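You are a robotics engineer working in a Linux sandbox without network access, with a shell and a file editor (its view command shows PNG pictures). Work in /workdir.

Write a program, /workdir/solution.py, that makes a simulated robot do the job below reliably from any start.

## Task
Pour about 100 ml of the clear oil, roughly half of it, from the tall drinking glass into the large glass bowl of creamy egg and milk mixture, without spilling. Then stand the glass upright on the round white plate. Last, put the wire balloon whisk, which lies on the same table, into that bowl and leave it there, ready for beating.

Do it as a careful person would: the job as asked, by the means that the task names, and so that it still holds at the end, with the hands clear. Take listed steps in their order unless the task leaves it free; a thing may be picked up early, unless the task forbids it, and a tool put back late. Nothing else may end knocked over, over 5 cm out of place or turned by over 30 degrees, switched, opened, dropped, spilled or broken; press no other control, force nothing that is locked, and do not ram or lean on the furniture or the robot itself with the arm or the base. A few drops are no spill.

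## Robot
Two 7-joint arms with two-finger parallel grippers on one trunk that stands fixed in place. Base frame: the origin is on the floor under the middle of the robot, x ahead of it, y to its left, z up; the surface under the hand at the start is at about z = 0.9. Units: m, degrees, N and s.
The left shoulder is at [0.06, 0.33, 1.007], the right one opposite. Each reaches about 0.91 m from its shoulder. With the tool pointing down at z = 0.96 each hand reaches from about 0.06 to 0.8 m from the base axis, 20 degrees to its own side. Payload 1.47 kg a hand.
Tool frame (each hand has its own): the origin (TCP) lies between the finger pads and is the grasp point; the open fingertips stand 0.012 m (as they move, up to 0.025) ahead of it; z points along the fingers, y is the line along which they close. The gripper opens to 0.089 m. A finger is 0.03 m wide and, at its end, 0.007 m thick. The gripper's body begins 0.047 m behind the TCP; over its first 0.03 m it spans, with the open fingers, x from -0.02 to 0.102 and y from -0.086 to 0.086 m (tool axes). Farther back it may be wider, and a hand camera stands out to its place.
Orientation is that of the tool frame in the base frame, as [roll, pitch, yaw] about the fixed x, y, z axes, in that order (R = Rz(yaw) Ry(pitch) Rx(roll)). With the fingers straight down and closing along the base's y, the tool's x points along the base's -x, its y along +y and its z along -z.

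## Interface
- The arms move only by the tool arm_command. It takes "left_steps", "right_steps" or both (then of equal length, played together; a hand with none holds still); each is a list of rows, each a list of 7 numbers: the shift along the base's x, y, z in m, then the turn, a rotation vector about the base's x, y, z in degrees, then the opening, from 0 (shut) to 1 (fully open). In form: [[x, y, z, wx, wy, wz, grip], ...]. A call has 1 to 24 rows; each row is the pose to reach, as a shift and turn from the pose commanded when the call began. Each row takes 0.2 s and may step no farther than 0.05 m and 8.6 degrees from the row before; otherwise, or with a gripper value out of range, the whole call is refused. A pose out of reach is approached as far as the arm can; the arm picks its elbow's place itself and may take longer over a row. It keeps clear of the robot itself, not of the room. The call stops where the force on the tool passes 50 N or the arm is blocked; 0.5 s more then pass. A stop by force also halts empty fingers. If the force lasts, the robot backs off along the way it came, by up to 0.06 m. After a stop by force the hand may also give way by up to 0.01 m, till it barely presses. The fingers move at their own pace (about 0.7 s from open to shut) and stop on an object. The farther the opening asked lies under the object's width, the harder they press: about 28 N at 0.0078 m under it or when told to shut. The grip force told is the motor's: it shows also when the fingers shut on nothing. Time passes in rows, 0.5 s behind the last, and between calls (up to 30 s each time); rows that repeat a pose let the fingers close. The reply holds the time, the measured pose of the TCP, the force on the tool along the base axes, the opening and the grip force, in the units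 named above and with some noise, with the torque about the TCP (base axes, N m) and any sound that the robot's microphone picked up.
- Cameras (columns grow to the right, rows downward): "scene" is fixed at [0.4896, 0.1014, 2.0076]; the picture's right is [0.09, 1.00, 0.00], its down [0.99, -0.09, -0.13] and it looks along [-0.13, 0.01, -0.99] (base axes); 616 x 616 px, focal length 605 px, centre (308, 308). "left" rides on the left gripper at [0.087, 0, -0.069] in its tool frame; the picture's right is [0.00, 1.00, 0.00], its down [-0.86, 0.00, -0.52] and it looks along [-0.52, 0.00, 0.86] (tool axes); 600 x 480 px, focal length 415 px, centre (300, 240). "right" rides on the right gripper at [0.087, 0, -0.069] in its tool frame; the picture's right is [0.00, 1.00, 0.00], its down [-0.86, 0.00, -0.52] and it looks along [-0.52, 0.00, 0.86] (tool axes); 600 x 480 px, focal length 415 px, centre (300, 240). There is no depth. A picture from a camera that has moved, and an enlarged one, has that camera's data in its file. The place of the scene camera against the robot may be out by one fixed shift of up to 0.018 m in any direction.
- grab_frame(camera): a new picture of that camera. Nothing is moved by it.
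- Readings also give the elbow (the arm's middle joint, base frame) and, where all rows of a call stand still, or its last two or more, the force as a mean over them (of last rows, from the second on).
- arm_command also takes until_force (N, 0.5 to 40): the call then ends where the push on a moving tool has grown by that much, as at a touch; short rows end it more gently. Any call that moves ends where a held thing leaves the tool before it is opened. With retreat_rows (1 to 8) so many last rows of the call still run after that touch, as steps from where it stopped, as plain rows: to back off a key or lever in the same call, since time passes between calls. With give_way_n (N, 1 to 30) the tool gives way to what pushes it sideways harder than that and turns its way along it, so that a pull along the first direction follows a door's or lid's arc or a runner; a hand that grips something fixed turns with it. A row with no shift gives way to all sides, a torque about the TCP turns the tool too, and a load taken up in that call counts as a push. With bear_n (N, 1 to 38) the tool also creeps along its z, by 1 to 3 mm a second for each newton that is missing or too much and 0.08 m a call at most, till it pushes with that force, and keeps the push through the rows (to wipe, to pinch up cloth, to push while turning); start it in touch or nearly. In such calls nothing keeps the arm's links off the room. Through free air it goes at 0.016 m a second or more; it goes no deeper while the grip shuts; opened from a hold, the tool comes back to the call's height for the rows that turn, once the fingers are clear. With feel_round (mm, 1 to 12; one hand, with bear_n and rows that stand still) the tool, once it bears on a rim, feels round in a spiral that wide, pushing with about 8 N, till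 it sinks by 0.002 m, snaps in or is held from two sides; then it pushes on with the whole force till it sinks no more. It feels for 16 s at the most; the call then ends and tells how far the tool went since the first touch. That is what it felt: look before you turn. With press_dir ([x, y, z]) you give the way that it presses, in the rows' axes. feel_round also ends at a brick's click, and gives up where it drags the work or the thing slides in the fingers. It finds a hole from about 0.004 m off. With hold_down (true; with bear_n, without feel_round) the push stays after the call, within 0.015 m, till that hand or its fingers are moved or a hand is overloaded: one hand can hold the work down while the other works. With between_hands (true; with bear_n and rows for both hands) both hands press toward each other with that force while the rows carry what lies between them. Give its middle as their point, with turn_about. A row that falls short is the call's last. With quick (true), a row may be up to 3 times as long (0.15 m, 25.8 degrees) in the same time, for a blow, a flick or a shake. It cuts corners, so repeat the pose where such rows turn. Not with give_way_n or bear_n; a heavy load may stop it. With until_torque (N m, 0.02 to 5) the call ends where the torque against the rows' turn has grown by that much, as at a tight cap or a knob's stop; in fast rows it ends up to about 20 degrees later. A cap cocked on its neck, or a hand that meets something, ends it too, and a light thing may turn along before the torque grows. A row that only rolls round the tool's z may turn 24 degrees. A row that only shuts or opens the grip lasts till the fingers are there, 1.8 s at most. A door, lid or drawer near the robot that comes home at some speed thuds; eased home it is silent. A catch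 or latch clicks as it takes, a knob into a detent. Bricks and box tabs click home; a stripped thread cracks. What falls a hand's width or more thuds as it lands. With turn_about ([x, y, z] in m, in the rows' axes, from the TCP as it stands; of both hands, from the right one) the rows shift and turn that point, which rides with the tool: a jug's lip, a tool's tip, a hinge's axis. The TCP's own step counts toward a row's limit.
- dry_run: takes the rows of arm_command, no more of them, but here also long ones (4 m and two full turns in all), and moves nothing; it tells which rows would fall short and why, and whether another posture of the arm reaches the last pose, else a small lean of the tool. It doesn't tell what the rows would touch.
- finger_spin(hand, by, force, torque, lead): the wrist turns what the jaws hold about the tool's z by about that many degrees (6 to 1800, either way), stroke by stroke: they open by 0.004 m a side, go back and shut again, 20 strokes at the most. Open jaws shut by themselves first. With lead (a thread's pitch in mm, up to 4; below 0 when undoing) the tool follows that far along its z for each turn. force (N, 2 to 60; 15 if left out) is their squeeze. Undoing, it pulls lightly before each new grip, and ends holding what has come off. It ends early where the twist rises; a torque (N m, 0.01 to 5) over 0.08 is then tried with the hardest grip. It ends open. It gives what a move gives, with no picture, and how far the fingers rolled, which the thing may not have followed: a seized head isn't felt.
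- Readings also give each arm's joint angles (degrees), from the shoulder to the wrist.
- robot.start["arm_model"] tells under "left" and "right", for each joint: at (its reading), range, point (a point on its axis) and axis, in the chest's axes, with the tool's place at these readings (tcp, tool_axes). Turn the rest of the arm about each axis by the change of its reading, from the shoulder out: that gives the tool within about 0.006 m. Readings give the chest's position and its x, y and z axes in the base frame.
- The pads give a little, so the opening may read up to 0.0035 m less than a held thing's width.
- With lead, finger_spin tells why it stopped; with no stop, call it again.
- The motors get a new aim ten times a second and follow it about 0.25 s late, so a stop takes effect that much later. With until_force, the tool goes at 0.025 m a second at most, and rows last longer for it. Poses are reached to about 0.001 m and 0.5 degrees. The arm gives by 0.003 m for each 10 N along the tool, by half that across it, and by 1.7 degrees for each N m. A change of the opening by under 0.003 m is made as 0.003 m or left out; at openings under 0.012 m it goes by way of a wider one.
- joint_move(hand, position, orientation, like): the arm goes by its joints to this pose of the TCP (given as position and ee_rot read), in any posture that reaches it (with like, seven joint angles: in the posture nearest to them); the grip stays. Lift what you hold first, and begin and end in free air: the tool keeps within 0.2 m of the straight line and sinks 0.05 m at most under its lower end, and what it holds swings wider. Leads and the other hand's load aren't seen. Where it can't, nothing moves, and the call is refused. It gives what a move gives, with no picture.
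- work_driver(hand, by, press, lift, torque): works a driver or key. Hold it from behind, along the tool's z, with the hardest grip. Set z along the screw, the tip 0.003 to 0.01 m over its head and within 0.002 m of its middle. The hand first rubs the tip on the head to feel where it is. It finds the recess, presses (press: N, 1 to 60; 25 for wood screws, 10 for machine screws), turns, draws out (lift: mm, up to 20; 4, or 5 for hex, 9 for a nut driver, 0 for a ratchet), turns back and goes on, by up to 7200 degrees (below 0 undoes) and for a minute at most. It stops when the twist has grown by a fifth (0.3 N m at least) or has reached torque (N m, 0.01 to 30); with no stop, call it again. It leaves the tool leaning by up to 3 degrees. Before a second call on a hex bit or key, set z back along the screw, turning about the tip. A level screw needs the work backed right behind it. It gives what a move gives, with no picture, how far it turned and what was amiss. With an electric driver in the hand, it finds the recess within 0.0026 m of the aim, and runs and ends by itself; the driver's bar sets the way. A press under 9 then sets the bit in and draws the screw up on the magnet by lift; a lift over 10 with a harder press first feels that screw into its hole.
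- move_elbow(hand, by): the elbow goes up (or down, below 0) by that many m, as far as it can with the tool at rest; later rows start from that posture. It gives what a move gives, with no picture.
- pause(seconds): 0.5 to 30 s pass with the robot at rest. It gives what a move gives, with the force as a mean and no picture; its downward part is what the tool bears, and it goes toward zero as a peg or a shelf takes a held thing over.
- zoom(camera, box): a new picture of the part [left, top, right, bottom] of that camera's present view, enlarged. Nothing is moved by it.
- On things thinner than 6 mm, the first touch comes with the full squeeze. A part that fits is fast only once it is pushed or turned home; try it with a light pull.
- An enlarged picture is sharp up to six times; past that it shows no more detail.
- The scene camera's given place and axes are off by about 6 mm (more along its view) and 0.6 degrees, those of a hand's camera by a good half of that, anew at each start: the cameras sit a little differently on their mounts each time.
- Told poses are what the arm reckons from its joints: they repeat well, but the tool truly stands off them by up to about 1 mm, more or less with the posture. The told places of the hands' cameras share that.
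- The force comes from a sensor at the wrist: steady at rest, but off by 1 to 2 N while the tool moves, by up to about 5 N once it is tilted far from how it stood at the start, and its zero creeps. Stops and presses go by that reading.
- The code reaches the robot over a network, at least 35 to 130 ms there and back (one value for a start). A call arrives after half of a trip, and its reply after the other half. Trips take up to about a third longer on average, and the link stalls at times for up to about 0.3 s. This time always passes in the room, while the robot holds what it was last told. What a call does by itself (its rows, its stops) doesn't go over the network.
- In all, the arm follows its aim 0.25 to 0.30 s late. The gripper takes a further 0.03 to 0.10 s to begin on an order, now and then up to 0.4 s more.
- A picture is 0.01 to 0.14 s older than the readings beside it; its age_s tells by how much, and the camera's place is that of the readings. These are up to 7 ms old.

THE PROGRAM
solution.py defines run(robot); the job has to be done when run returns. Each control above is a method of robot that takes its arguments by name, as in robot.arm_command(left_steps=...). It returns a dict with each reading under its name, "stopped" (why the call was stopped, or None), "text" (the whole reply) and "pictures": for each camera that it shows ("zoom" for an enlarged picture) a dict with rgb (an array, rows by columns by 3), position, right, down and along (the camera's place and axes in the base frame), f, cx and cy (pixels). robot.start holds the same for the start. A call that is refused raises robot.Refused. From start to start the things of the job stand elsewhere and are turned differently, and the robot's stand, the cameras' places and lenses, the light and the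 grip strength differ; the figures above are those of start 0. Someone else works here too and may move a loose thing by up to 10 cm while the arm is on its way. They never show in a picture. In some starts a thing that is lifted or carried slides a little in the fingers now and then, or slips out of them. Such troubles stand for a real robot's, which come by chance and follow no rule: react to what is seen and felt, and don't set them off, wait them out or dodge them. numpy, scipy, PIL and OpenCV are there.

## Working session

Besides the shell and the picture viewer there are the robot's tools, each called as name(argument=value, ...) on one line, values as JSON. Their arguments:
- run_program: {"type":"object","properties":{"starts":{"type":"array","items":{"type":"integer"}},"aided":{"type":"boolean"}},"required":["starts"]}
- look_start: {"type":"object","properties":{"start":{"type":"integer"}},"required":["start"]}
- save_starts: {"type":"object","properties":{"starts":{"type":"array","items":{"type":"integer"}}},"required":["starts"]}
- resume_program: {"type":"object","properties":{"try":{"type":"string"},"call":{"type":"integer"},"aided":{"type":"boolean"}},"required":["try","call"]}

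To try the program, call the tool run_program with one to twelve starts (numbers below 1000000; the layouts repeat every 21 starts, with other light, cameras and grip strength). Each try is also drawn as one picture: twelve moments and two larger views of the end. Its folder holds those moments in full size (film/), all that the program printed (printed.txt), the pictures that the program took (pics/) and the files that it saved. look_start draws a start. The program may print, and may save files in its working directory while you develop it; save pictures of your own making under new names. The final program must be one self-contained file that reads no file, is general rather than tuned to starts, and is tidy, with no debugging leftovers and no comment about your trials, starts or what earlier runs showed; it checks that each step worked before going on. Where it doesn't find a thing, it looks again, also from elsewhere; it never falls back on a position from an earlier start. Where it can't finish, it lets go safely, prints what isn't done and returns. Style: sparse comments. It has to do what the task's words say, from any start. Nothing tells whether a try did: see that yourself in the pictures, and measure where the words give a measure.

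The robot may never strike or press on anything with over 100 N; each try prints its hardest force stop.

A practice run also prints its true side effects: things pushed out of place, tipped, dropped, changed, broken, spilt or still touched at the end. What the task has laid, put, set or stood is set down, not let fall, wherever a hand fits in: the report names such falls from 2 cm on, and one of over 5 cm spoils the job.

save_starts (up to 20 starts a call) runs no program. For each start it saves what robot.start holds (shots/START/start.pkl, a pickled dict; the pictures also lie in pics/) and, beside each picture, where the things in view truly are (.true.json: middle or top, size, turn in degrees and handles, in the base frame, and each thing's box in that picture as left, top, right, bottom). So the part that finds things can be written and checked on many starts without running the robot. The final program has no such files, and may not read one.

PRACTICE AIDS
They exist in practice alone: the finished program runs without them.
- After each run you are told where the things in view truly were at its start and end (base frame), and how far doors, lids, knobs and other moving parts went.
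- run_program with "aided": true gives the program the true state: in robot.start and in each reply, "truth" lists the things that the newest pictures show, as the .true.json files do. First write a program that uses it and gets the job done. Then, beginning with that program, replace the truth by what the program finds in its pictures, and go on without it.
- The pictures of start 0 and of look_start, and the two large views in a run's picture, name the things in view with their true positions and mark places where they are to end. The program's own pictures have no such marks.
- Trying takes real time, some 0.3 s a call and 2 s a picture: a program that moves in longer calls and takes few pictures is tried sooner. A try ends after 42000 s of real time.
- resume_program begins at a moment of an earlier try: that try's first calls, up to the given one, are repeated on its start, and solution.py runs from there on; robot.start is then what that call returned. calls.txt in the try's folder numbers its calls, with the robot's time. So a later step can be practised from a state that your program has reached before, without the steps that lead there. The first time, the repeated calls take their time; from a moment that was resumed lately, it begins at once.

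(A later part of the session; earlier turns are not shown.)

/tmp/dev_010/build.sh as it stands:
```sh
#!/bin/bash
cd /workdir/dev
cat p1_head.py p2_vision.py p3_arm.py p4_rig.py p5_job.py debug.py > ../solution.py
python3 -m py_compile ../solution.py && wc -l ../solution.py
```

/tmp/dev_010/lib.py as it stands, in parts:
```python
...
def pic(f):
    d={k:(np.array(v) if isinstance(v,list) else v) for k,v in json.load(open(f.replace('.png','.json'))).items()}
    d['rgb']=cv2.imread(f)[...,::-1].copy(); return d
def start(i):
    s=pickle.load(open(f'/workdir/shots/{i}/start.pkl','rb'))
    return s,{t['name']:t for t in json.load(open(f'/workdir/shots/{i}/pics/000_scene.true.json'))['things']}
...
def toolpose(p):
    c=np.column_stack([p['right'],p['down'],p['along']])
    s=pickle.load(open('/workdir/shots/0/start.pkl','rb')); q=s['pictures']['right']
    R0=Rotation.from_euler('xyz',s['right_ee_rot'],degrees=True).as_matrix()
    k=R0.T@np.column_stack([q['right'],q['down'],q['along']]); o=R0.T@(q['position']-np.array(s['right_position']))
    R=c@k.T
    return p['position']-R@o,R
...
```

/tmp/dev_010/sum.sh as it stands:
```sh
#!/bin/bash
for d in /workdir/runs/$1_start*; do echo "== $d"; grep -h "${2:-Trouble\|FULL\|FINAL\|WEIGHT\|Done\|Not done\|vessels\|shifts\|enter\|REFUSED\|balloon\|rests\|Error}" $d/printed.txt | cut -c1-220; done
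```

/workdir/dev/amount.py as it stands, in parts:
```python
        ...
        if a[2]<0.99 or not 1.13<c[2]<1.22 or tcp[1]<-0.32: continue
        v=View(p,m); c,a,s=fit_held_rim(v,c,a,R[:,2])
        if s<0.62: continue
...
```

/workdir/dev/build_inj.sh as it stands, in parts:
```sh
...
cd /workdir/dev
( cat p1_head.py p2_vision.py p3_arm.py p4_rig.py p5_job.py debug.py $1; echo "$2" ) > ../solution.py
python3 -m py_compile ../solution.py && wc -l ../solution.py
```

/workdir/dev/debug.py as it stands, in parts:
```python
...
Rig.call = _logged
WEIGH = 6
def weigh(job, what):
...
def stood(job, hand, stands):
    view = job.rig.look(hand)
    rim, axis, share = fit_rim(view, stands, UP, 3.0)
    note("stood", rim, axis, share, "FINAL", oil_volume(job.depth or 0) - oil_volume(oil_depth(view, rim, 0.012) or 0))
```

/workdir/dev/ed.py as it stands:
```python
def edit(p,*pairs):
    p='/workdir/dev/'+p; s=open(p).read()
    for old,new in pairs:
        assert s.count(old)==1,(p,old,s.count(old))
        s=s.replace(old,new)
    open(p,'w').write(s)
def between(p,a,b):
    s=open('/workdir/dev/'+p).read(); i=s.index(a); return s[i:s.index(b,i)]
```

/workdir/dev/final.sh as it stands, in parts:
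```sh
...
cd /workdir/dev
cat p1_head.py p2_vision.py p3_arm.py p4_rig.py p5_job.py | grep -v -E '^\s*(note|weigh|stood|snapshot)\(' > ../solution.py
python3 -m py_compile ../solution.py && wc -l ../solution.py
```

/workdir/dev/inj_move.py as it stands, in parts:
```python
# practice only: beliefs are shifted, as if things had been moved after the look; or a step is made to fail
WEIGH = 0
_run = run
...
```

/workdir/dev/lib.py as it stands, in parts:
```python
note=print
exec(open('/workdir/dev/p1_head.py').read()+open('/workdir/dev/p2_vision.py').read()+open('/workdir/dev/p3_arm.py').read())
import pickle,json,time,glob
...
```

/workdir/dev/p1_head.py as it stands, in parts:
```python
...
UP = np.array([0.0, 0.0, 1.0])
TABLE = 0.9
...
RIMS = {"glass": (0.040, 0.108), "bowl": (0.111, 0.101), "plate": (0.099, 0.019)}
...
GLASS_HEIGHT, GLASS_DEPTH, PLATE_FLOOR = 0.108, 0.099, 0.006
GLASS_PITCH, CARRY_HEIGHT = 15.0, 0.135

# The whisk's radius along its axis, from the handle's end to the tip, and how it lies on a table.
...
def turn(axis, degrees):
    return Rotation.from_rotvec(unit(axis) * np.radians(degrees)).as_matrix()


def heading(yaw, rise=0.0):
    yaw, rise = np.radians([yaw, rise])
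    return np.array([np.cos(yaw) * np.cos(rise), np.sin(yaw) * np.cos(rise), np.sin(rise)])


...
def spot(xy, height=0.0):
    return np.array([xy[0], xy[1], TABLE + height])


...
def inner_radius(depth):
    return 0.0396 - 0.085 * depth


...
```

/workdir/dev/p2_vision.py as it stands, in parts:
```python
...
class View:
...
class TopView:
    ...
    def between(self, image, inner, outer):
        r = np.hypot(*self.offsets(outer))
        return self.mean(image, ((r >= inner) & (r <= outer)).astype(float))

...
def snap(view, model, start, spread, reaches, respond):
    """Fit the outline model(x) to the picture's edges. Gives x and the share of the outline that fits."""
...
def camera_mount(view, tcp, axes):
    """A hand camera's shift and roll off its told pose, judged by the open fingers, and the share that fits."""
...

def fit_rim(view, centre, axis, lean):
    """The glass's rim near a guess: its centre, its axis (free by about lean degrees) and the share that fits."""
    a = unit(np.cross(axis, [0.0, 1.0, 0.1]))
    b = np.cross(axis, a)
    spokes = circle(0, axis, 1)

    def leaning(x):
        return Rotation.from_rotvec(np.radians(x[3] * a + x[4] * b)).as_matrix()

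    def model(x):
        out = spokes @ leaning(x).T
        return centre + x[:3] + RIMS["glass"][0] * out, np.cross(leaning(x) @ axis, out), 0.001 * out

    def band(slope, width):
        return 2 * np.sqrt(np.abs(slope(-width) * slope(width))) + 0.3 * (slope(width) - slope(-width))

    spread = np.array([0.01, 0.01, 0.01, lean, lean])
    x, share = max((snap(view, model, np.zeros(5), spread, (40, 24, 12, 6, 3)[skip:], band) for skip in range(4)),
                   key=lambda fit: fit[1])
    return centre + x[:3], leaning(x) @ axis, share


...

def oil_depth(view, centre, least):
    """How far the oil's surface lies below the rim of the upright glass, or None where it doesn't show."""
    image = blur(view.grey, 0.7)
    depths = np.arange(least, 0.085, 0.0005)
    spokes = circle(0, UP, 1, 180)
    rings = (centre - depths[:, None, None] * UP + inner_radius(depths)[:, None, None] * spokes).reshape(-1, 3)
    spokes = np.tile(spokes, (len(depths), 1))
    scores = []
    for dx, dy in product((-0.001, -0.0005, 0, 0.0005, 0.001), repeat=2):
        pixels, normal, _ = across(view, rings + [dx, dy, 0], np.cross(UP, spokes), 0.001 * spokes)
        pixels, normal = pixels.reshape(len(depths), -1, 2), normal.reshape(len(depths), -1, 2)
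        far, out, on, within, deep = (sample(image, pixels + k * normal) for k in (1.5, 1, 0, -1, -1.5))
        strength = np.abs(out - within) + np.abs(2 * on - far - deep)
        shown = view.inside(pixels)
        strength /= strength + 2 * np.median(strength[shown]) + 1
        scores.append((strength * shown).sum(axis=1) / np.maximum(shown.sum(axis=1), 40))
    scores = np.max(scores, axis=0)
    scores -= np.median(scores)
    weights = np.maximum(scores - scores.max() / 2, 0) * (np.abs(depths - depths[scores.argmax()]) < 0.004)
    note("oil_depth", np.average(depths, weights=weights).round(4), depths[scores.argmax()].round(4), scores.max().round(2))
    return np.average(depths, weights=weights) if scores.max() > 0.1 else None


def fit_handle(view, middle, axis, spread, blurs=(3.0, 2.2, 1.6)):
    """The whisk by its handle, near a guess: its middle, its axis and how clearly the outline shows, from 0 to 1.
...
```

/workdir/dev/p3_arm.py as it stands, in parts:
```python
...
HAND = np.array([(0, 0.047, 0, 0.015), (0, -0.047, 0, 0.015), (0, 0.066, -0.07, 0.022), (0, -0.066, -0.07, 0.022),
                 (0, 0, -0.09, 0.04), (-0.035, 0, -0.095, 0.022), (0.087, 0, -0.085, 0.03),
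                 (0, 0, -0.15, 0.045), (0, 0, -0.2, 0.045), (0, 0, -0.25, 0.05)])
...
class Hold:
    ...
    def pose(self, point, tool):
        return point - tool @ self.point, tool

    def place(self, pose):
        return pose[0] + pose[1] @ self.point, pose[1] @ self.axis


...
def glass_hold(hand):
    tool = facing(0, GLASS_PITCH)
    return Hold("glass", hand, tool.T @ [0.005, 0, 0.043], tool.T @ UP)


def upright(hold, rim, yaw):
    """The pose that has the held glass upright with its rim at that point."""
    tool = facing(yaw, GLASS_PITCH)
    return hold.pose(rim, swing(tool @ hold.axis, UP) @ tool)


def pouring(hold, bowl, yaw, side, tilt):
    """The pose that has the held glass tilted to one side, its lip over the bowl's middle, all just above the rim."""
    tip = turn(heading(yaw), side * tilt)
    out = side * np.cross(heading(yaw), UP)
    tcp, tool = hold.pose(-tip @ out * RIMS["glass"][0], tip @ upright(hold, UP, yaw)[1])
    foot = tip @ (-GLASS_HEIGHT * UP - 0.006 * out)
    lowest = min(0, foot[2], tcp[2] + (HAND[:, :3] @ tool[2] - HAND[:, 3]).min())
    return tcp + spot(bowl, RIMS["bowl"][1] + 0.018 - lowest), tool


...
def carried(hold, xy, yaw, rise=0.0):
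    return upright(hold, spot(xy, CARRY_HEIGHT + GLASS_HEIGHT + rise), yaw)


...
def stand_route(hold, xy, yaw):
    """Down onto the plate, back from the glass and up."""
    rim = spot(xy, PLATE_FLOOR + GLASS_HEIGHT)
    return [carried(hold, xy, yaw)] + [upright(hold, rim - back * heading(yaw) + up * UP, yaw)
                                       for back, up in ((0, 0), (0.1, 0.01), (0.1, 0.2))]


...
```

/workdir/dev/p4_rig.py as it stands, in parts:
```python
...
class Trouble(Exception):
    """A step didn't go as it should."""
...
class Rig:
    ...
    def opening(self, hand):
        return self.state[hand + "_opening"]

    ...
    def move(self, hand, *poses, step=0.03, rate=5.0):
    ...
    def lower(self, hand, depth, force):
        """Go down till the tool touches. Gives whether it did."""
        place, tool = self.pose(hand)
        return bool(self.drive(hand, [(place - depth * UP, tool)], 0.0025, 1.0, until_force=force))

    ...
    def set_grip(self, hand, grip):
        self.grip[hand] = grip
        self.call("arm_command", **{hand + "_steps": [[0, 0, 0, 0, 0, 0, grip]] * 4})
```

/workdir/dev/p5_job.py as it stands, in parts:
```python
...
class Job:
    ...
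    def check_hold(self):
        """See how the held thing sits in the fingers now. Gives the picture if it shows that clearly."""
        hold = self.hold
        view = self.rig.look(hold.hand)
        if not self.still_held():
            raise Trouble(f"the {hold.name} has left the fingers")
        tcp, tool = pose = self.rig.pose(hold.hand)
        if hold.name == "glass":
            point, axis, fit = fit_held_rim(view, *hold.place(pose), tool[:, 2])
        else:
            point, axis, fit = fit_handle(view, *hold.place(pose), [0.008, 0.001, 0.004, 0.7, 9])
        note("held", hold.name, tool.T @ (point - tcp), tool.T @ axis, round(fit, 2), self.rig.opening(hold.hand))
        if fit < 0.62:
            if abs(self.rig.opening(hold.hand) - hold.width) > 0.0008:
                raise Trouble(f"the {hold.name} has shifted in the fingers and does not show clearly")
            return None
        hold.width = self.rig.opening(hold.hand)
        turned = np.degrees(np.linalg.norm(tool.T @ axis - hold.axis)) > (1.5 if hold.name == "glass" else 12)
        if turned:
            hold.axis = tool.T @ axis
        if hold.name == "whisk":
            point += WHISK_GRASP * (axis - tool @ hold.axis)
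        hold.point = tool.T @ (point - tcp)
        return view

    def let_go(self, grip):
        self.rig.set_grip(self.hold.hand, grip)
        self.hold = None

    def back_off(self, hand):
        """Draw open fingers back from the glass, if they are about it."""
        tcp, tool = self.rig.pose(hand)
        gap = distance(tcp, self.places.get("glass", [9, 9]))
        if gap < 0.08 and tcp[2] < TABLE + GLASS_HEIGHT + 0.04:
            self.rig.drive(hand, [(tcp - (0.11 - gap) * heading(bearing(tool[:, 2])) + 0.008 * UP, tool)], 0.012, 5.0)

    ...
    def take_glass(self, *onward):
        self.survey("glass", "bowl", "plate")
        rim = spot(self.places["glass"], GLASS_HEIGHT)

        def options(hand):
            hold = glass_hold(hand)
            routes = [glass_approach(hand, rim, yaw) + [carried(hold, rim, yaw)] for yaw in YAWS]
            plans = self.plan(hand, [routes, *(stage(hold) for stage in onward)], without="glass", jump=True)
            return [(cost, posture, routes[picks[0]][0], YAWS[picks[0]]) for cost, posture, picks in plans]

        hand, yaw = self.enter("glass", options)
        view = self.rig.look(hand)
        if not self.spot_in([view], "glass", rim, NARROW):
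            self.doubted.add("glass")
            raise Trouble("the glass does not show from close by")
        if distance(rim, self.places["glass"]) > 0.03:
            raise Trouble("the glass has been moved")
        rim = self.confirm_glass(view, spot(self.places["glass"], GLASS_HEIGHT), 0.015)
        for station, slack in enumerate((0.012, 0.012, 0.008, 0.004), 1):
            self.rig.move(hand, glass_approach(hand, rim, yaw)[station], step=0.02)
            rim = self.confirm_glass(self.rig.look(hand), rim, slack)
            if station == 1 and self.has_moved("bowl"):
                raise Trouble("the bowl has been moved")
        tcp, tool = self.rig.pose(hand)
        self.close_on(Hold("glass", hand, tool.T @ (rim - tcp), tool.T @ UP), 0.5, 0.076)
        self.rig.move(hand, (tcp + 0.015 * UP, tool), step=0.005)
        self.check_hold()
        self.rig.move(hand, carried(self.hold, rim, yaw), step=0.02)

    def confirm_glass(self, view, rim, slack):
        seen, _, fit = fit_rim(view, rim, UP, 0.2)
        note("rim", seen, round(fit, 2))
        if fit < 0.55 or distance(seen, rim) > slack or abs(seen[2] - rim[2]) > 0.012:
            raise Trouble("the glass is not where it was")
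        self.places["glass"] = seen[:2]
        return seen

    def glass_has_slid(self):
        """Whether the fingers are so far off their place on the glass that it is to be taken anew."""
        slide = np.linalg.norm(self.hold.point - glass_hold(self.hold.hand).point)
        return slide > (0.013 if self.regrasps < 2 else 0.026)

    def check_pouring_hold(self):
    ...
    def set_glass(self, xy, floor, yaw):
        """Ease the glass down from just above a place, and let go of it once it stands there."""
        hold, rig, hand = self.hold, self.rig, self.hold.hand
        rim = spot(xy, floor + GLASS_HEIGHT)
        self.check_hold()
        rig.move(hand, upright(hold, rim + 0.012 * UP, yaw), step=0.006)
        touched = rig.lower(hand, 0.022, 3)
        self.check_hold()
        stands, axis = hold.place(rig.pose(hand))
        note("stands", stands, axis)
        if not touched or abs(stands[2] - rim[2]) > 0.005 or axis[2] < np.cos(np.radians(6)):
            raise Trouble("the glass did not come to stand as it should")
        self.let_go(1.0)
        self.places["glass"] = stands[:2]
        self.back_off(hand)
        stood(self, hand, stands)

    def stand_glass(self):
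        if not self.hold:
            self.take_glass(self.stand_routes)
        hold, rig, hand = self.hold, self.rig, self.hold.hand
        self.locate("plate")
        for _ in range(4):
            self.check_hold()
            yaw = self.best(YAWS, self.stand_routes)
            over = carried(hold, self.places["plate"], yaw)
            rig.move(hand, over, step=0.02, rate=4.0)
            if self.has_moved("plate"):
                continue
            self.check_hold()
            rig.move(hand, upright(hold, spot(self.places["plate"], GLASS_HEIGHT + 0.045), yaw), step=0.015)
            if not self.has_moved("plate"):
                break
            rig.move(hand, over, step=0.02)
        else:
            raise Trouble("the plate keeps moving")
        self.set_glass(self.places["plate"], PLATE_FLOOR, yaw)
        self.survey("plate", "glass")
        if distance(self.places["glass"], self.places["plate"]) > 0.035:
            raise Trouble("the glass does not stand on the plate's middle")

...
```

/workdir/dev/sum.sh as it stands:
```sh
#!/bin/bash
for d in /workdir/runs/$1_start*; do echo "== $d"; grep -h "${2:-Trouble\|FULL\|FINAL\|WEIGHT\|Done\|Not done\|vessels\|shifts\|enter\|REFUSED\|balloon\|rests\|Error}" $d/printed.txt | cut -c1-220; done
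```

```bash
cd /workdir/dev; mkdir -p v1; cp p?_*.py debug.py v1/; python3 - <<'EOF'
exec(open('ed.py').read())
edit('p1_head.py',
 ("GLASS_PITCH, CARRY_HEIGHT = 15.0, 0.135\n","GLASS_FOOT, GLASS_TAPER = 0.031, 0.085\nGLASS_PITCH, CARRY_HEIGHT = 15.0, 0.135\n"),
 ("0.0396 - 0.085 * depth","0.0396 - GLASS_TAPER * depth"))
edit('p2_vision.py',
 ('''def fit_rim(view, centre, axis, lean):
    """The glass's rim near a guess: its centre, its axis (free by about lean degrees) and the share that fits."""
''','''def rim_fits(view, centre, axis, lean):
    """Fits of the glass's rim near a guess: its centre, its axis (free by about lean degrees), the share that fits."""
'''),
 (between('p2_vision.py',"    spread = np.array([0.01, 0.01, 0.01, lean, lean])","def oil_depth"),
'''    for skip in range(4):
        x, share = snap(view, model, np.zeros(5), np.r_[0.01, 0.01, 0.01, lean, lean], (40, 24, 12, 6, 3)[skip:], band)
        yield centre + x[:3], leaning(x) @ axis, share


def fit_held_rim(view, centre, axis, tool):
    """The best fit that a glass between the fingers can have; a rim seen edge-on would match any straight edge."""
    usual = tool @ heading(0, -GLASS_PITCH)
    ways = np.array([axis, tool[:, 1], np.cross(axis, tool[:, 1])])
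    best = centre, axis, 0.0
    for ahead, up in product((0, 0.006, -0.006), (0, -0.005, 0.005)):
        for fit in rim_fits(view, centre + [up, 0, ahead] @ ways, axis, 5.0):
            near = (np.abs(ways @ (fit[0] - centre)) < [0.009, 0.006, 0.014]).all()
            if fit[2] > best[2] and near and fit[1] @ usual > np.cos(np.radians(13)):
                best = fit
        if best[2] > 0.75:
            break
    return best


'''))
edit('p3_arm.py',
 ('''def pouring(hold''','''def lowest(tcp, tool):
    return tcp[2] + (HAND[:, :3] @ tool[2] - HAND[:, 3]).min()


def pouring(hold'''),
 ('''    lowest = min(0, foot[2], tcp[2] + (HAND[:, :3] @ tool[2] - HAND[:, 3]).min())
    return tcp + spot(bowl, RIMS["bowl"][1] + 0.018 - lowest), tool
''','''    return tcp + spot(bowl, RIMS["bowl"][1] + 0.018 - min(0, foot[2], lowest(tcp, tool))), tool


def standing(hold, xy, floor, yaw):
    """The pose that has the held glass on a floor. Gripped low, it leans forward a little to keep the hand clear."""
    tcp, tool = upright(hold, spot(xy, floor + GLASS_HEIGHT), yaw)
    edge = spot(xy, floor) + GLASS_FOOT * heading(yaw)
    tips = [turn(heading(yaw + 90), lean) for lean in range(13)]
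    poses = [(edge + tip @ (tcp - edge), tip @ tool) for tip in tips]
    return next((pose for pose in poses if lowest(*pose) > edge[2] + 0.017), poses[-1])
'''),
 ('''    rim = spot(xy, PLATE_FLOOR + GLASS_HEIGHT)
    return [carried(hold, xy, yaw)] + [upright(hold, rim - back * heading(yaw) + up * UP, yaw)
''','''    tcp, tool = standing(hold, xy, PLATE_FLOOR, yaw)
    return [carried(hold, xy, yaw)] + [(tcp - back * heading(yaw) + up * UP, tool)
'''))
edit('p5_job.py',
 (between('p5_job.py','''        if hold.name == "glass":
            point, axis, fit = fit_held_rim''','''        turned = np.degrees'''),
'''        narrowed, hold.width = hold.width - self.rig.opening(hold.hand), self.rig.opening(hold.hand)
        if hold.name == "glass":
            hold.point += hold.axis * narrowed / (2 * GLASS_TAPER)  # The opening tells roughly how far it has slid.
            point, axis, fit = fit_held_rim(view, *hold.place(pose), tool)
        else:
            point, axis, fit = fit_handle(view, *hold.place(pose), [0.008, 0.001, 0.004, 0.7, 9])
        note("held", hold.name, tool.T @ (point - tcp), tool.T @ axis, round(fit, 2), self.rig.opening(hold.hand))
        if fit < 0.62:
            if hold.name == "whisk" and abs(narrowed) > 0.0008:
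                hold.width += narrowed
                raise Trouble("the whisk has shifted in the fingers and does not show clearly")
            return None
'''),
 ('''        seen, _, fit = fit_rim(view, rim, UP, 0.2)
''','''        seen, _, fit = max(rim_fits(view, rim, UP, 0.2), key=lambda fit: fit[2])
'''),
 (between('p5_job.py','''        rim = spot(xy, floor + GLASS_HEIGHT)
        self.check_hold()''','''    def stand_glass'''),
'''        self.check_hold()
        tcp, tool = standing(hold, xy, floor, yaw)
        rig.move(hand, (tcp + 0.012 * UP, tool), step=0.006, rate=2.0)
        touched = rig.lower(hand, 0.022, 3)
        self.check_hold()
        rim, axis = hold.place(rig.pose(hand))
        foot, lean = rim - GLASS_HEIGHT * axis, np.linalg.norm(axis[:2])
        note("stands", foot, axis)
        if not touched or abs(foot[2] - GLASS_FOOT * lean - TABLE - floor) > 0.008 or lean > 0.26:
            raise Trouble("the glass did not come to stand as it should")
        self.let_go(1.0)
        self.places["glass"] = foot[:2]
        self.back_off(hand)
        stood(self, hand, spot(foot, floor + GLASS_HEIGHT))

'''))
edit('debug.py',("fit_rim(view, stands, UP, 3.0)","max(rim_fits(view, stands, UP, 3.0), key=lambda f: f[2])"))
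edit('amount.py',("fit_held_rim(v,c,a,R[:,2])","max((fit_held_rim(v,c+k*a,a,R) for k in (0,0.012)),key=lambda f:f[2])"))
EOF
cat > /tmp/t11.py <<'EOF'
exec(open('/workdir/dev/lib.py').read())
note=lambda *a:None
print(glass_hold('right').axis, heading(0,-GLASS_PITCH))
for up,pit in ((0,0),(0.008,2),(0.012,2.5),(0.018,4.5),(0.025,6),(0.032,8)):
    h=glass_hold('right'); h.point=h.point+up*h.axis; h.axis=heading(0,pit-15)
    p=standing(h,(0.5,0),0.006,0); print(up,pit,'lean',np.degrees(np.arccos(h.place(p)[1][2].clip(0,1))).round(1),'lowest',lowest(*p).round(4))
d='/workdir/runs/020_start42068'
fs=sorted(glob.glob(d+'/pics/*_right.png'))
m=camera_mount(View(pic(fs[1])),*toolpose(pic(fs[1])))[0]
for f in fs[18:]:
    p=pic(f); tcp,R=toolpose(p); v=View(p,m); out=[]
    for err in (0,0.005,-0.005):
        h=glass_hold('right'); h.axis=heading(0,-12.5); h.point=np.array([0.0452,0,-0.0047])+h.axis*((0.012 if '071' in f else 0.0183)+err)
        t=time.time(); c,a,s=fit_held_rim(v,*h.place((tcp,R)),R); q=R.T@(c-tcp)
        out.append(f'({q[0]*1e3:.1f} {q[1]*1e3:.1f} {q[2]*1e3:.1f}) {np.degrees(np.arcsin((R.T@a)[2])):.1f} {s:.2f} {time.time()-t:.1f}s')
    print(f[-13:-10],' | '.join(out))
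EOF
python3 /tmp/t11.py
```

```text
[ 0.9659  0.     -0.2588] [ 0.9659  0.     -0.2588]
0 0 lean 0.0 lowest 0.9398
0.008 2 lean 0.0 lowest 0.9281
0.012 2.5 lean 0.0 lowest 0.9232
0.018 4.5 lean 5.0 lowest 0.925
0.025 6 lean 9.0 lowest 0.9239
0.032 8 lean 12.0 lowest 0.9195
071 (57.0 -0.1 -3.4) -10.8 0.90 0.1s | (57.0 -0.1 -3.4) -10.8 0.89 0.1s | (57.0 -0.1 -3.4) -10.8 0.89 0.2s
075 (63.6 -0.2 -2.8) -10.8 0.72 1.4s | (63.6 -0.2 -2.8) -10.8 0.72 1.4s | (63.6 -0.2 -2.8) -10.8 0.72 1.6s
079 (63.4 -0.2 -2.8) -10.5 0.76 0.7s | (63.4 -0.1 -2.8) -10.4 0.73 1.7s | (63.4 -0.2 -2.8) -10.5 0.76 0.7s
083 (63.2 -0.1 -3.4) -8.8 0.73 1.5s | (63.2 -0.1 -3.4) -8.8 0.73 1.5s | (62.6 -0.3 -9.0) -12.1 0.70 1.5s
087 (63.3 -0.0 -3.0) -9.9 0.91 0.1s | (63.2 -0.0 -3.0) -9.9 0.91 0.1s | (63.3 -0.0 -3.0) -9.9 0.91 0.4s
091 (63.3 -0.1 -3.2) -9.8 0.73 1.4s | (63.3 -0.1 -3.2) -9.8 0.73 1.4s | (63.3 -0.1 -3.2) -9.8 0.73 1.8s
093 (63.3 -0.1 -3.2) -9.8 0.72 1.4s | (63.3 -0.1 -3.2) -9.8 0.72 1.6s | (63.3 -0.1 -3.2) -9.8 0.72 1.3s
096 (63.3 -0.2 -3.3) -9.4 0.67 1.4s | (63.3 -0.2 -3.3) -9.4 0.67 1.6s | (63.3 -0.2 -3.3) -9.4 0.67 1.5s
099 (63.3 -0.2 -3.1) -9.8 0.76 0.5s | (63.3 -0.2 -3.1) -9.8 0.76 0.1s | (63.3 -0.1 -3.1) -9.8 0.78 0.6s
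101 (63.2 -0.2 -3.0) -9.9 0.84 0.1s | (63.2 -0.2 -3.0) -9.9 0.82 0.1s | (63.2 -0.2 -3.0) -9.9 0.84 0.5s
106 (63.3 -0.1 -2.9) -9.9 0.85 0.1s | (63.2 -0.1 -2.9) -9.9 0.85 0.2s | (63.3 -0.1 -2.9) -9.9 0.85 0.5s
109 (63.3 -0.2 -2.9) -9.8 0.89 0.5s | (63.3 -0.2 -2.9) -9.8 0.89 0.1s | (63.3 -0.2 -2.9) -9.8 0.88 0.7s
111 (63.4 -0.2 -2.8) -10.3 0.82 0.5s | (63.4 -0.2 -2.8) -10.3 0.82 0.2s | (63.4 -0.2 -2.8) -10.3 0.82 0.6s
115 (63.5 -0.2 -2.8) -10.5 0.78 0.4s | (63.5 -0.2 -2.8) -10.5 0.78 0.1s | (63.5 -0.2 -2.8) -10.5 0.81 0.6s
118 (63.4 -0.2 -2.8) -10.5 0.81 0.4s | (63.4 -0.2 -2.8) -10.5 0.81 0.1s | (63.4 -0.2 -2.8) -10.5 0.80 0.6s
120 (63.4 -0.2 -2.7) -10.4 0.78 0.1s | (63.4 -0.2 -2.7) -10.4 0.78 0.1s | (63.4 -0.2 -2.7) -10.4 0.78 0.5s
124 (63.5 -0.2 -2.8) -10.3 0.78 0.4s | (63.5 -0.2 -2.8) -10.3 0.78 0.1s | (63.4 -0.2 -2.8) -10.4 0.80 0.5s
127 (63.5 -0.2 -2.8) -10.4 0.79 0.7s | (63.5 -0.2 -2.8) -10.4 0.78 0.7s | (63.5 -0.2 -2.8) -10.4 0.79 0.9s
129 (63.5 -0.2 -2.8) -10.5 0.78 0.1s | (63.5 -0.2 -2.8) -10.5 0.78 0.3s | (63.5 -0.2 -2.8) -10.5 0.78 0.4s
133 (63.5 -0.2 -2.7) -10.4 0.76 0.2s | (63.5 -0.2 -2.7) -10.4 0.76 0.4s | (63.5 -0.2 -2.7) -10.4 0.76 0.5s
138 (63.5 -0.2 -2.7) -10.4 0.78 0.4s | (63.5 -0.2 -2.7) -10.4 0.78 0.1s | (63.5 -0.2 -2.8) -10.4 0.77 0.6s
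141 (63.5 -0.2 -2.7) -10.4 0.76 0.5s | (63.5 -0.2 -2.7) -10.4 0.77 0.6s | (63.5 -0.2 -2.7) -10.4 0.77 0.8s
145 (63.4 -0.2 -2.7) -10.4 0.78 0.4s | (63.4 -0.2 -2.7) -10.4 0.78 0.1s | (63.4 -0.2 -2.7) -10.4 0.80 0.6s
150 (63.4 -0.2 -2.8) -10.3 0.78 0.5s | (63.4 -0.2 -2.8) -10.3 0.78 0.1s | (63.4 -0.2 -2.8) -10.4 0.78 0.6s
153 (63.5 -0.2 -2.7) -10.3 0.77 0.4s | (63.5 -0.2 -2.7) -10.3 0.77 0.1s | (63.5 -0.3 -2.7) -10.3 0.78 0.6s
157 (63.4 -0.2 -2.7) -10.4 0.78 0.4s | (63.4 -0.2 -2.7) -10.4 0.78 0.1s | (63.4 -0.2 -2.7) -10.4 0.81 0.5s
162 (63.5 -0.2 -2.7) -10.3 0.78 0.4s | (63.5 -0.2 -2.7) -10.3 0.78 0.1s | (63.5 -0.2 -2.7) -10.3 0.78 0.6s
165 (63.5 -0.2 -2.7) -10.4 0.77 0.1s | (63.5 -0.2 -2.7) -10.4 0.77 0.3s | (63.5 -0.2 -2.7) -10.4 0.77 0.4s
169 (63.5 -0.2 -2.7) -10.3 0.76 0.5s | (63.5 -0.2 -2.7) -10.3 0.76 0.2s | (63.5 -0.2 -2.7) -10.3 0.75 1.3s
174 (63.5 -0.2 -2.7) -10.3 0.77 0.5s | (63.5 -0.2 -2.7) -10.3 0.77 0.2s | (63.5 -0.2 -2.7) -10.3 0.78 0.6s
```

```bash
cd /workdir/dev; python3 - <<'EOF'
exec(open('ed.py').read())
edit('p5_job.py',
 (between('p5_job.py','''        narrowed, hold.width =''','''        turned = np.degrees'''),
'''        opening = self.rig.opening(hold.hand)
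        if hold.name == "glass":
            # The glass tapers, so the opening tells roughly how far it has slid.
            hold.point, hold.width = hold.point + hold.axis * (hold.width - opening) / (2 * GLASS_TAPER), opening
            point, axis, fit = fit_held_rim(view, *hold.place(pose), tool)
        else:
            point, axis, fit = fit_handle(view, *hold.place(pose), [0.008, 0.001, 0.004, 0.7, 9])
        note("held", hold.name, tool.T @ (point - tcp), tool.T @ axis, round(fit, 2), opening)
        if fit < 0.62:
            if abs(opening - hold.width) > 0.0008:
                raise Trouble(f"the {hold.name} has shifted in the fingers and does not show clearly")
            return None
        hold.width = opening
'''))
edit('debug.py',("WEIGH = 6","WEIGH = 0"))
EOF
cat build_inj.sh
cat > inj_low.py <<'EOF'

_pour = Job.pour_oil
def _pour_then_shift(self):
    _pour(self)
    rig, hold = self.rig, self.hold
    hand = hold.hand
    drop = (0.018, 0.024, 0.029)[int(abs(self.rig.robot.start["left_position"][0]) * 1e4) % 3]
    rig.move(hand, carried(hold, hold.taken_from, 0), step=0.02, rate=4.0)
    self.check_hold()
    rig.move(hand, upright(hold, spot(hold.taken_from, GLASS_HEIGHT + 0.012), 0), step=0.015)
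    rig.lower(hand, 0.022, 3)
    rig.set_grip(hand, 1.0)
    tcp, tool = rig.pose(hand)
    rig.move(hand, (tcp - drop * UP, tool), step=0.005)
    rig.set_grip(hand, 0.5)
    rig.move(hand, (tcp + 0.14 * UP, tool), step=0.015)
    note("INJECTED slide", drop, hold.width, rig.opening(hand))
Job.pour_oil = _pour_then_shift
Job.leave_whisk = lambda self: None
EOF
./build.sh
```

```text
#!/bin/bash
cd /workdir/dev
( cat p1_head.py p2_vision.py p3_arm.py p4_rig.py p5_job.py debug.py $1; echo "$2" ) > ../solution.py
python3 -m py_compile ../solution.py && wc -l ../solution.py
1305 ../solution.py
```

run_program(starts=[42068], aided=true)

```text
start 42068: the program ran to its end; ended at 167 s after 121 calls; force stops 0; side effects: none; picture: runs/021_start42068/film.png
truly, at the start (base frame, m): drinking glass middle [0.6, -0.07, 0.954], turned -90.0 degrees; large glass mixing bowl middle [0.65, 0.15, 0.952], turned -90.0 degrees; side plate middle [0.48, -0.21, 0.91], turned -90.0 degrees; balloon whisk middle [0.501, 0.43, 0.922], turned 0.0 degrees
truly, at the end (base frame, m): drinking glass middle [0.482, -0.209, 0.96], turned -139.0 degrees; large glass mixing bowl middle [0.65, 0.15, 0.952], turned -90.0 degrees; side plate middle [0.48, -0.21, 0.91], turned -90.0 degrees; balloon whisk middle [0.613, 0.153, 0.991], turned -15.0 degrees
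truly, parts that move: kitchen scale tare button slides from 0 (shut) to 2 (open) mm: -0 at the start, -0 to -0 on the way, -0 at the end
0245]
  [134.9] handle [0.5005 0.43   0.9211] 0.2361414849165835 0.7
  [136.8] at left [0.3953 0.4287 0.9796] [4.2, -38.1, -20.8, 150.7, -11.7, 51.3, -7.9] miss [-0.0002 -0.0009 -0.0004] [-0.0966 -0.0002  0.2103]
  [136.8] handle [0.5013 0.43   0.9214] 0.0877815562405625 0.69
  [139.4] at left [0.3964 0.4299 0.9308] [3.8, -34.0, -22.9, 156.5, -12.5, 41.4, -8.6] miss [0.0001 0.0001 0.0008] [-0.0966  0.0999  0.0618]
  [139.4] handle [0.4996 0.429  0.9217] -0.10733254961711963 0.69
  [141.7] grip whisk 0.0207
  [144.0]       TRUE whisk [0.501 0.43  1.073] {'yaw': 0.0, 'tilt': 6}
  [144.0] at left [0.3964 0.4295 1.0802] [6.0, -39.6, -18.3, 135.1, -9.9, 68.1, -7.2] miss [ 0.     -0.0004 -0.0006] [ 0.  -0.  -0.2]
  [144.0] spot bowl 0.84 [0.648  0.1425] -0.10733254961711963 0.14
  [144.0] held whisk [0.0972 0.0001 0.0383] [0.9831 0.0024 0.183 ] 0.79 0.0207
  [144.0] best 1.0846979319779873 -15
  [148.0]       TRUE whisk [0.597 0.156 1.115] {'yaw': -15.0, 'tilt': 23}
  [148.0] at left [0.5132 0.1789 1.1712] [19.2, 20.7, -2.0, 53.8, 1.6, 119.1, 2.9] miss [0.0003 0.0003 0.0008] [0.3373 0.2206 0.0556]
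  [148.0] spot bowl 0.8 [0.648  0.1425] -0.10733254961711963 0.14
  [148.0] held whisk [0.098  0.0003 0.0448] [0.9681 0.     0.2506] 0.74 0.0207
  [150.9]       TRUE whisk [0.594 0.158 1.053] {'yaw': -15.0, 'tilt': 23}
  [150.9] at left [0.5105 0.1804 1.1106] [19.5, 13.8, -1.8, 74.2, 0.9, 105.9, 2.9] miss [-0.0002  0.0008  0.0001] [-0.1154  0.0308  0.051 ]
  [150.9] held whisk [0.0988 0.0001 0.0396] [0.9805 0.0004 0.1967] 0.75 0.0207
  [152.9]       TRUE whisk [0.595 0.156 1.016] {'yaw': -15.0, 'tilt': 23}
  [152.9] at left [0.511  0.179  1.0734] [19.6, 12.3, -1.6, 82.5, 0.9, 99.2, 3.0] miss [-0.0002 -0.0003 -0.0003] [-0.1411 -0.0659  0.0511]
  [155.9]       TRUE whisk [0.595 0.156 0.992] {'yaw': -15.0, 'tilt': 23}
  [155.9] held whisk [0.099  0.0006 0.0387] [ 0.982  -0.0002  0.1891] 0.73 0.0207
  [155.9] balloon [ 0.0354 -0.0103  0.0478] -24.100128740168046
  [158.2]       TRUE whisk [0.613 0.153 0.991] {'yaw': -15.0, 'tilt': 19}
  [160.0] at left [0.5319 0.1729 1.1357] [19.0, 22.1, -1.4, 58.1, 1.2, 113.8, 3.4] miss [-0.0002  0.0001 -0.0004] [0. 0. 0.]
  [160.0] rests [0.5997 0.1573 0.9776] 0.67
  [161.5] park left [(np.float64(0.88), array([0])), (np.float64(0.97), array([2])), (np.float64(1.31), array([1]))]
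  [164.5] parked left [0.2997 0.3304 1.2792] [14.7, -83.8, -12.2, 144.9, 1.0, 54.6, -14.2]
  [166.3] balloon [ 0.0427 -0.0089  0.0436] -19.84375980126172
Done.
```

```bash
cd /workdir/dev; ./sum.sh 021 'held glass\|Trouble\|FULL\|FINAL\|stands\|Poured'; ./build_inj.sh inj_low.py ""
```

```text
== /workdir/runs/021_start42068
  [44.5] held glass [ 0.0422  0.0003 -0.0064] [ 0.9682  0.0084 -0.2501] 0.97 0.0756
  [49.5] held glass [ 0.0435  0.0004 -0.0041] [ 0.9781  0.0054 -0.2081] 0.93 0.0744
  [52.6] held glass [ 0.0432  0.0001 -0.0042] [ 0.9778  0.0047 -0.2094] 0.91 0.0744
  [55.7] held glass [ 0.0434  0.0001 -0.0042] [ 0.978   0.0031 -0.2084] 0.93 0.0744
  [55.7] held glass [ 0.0434  0.0001 -0.0043] [ 0.9778  0.0038 -0.2093] 0.94 0.0744
  [58.9] held glass [ 0.0428  0.0001 -0.0037] [ 0.9777  0.0027 -0.2098] 0.93 0.0744
  [64.0] held glass [ 0.0442  0.0007 -0.0036] [ 0.9779  0.0052 -0.2089] 0.93 0.0744
  [73.8] held glass [ 0.0446  0.0001 -0.0046] [ 0.9789  0.0028 -0.2046] 0.83 0.0744
  [97.9] held glass [ 0.0436  0.0005 -0.0042] [ 0.9783  0.0046 -0.207 ] 0.94 0.0744
  [100.9] held glass [ 0.0435  0.0003 -0.0041] [ 0.9782  0.0038 -0.2074] 0.97 0.0744
  [103.8] held glass [ 0.0434  0.0003 -0.0041] [ 0.9782  0.0038 -0.2076] 0.94 0.0744
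  [103.8] FULL 212.44770187169513 POURED 108.84294064676048
Poured about 109 ml of 212 ml.
  [103.8] held glass [ 0.0434  0.0003 -0.0041] [ 0.9783  0.0041 -0.2071] 0.96 0.0744
  [108.8] held glass [ 0.0432  0.0003 -0.0049] [ 0.9789  0.0048 -0.2043] 0.79 0.0744
  [111.3] held glass [ 0.0437  0.0008 -0.0045] [ 0.9785  0.0027 -0.2064] 0.86 0.0744
  [115.6] held glass [ 0.0433  0.0004 -0.0053] [ 0.9784  0.0019 -0.2066] 1.0 0.0744
  [115.6] stands [ 0.4812 -0.2079  0.9054] [-0.0057 -0.003   1.    ]
  [119.8] stood [ 0.4809 -0.2093  1.0125] [ 0.0029 -0.0075  1.    ] 0.7416666666666667 FINAL 105.27337285455502
1325 ../solution.py
```

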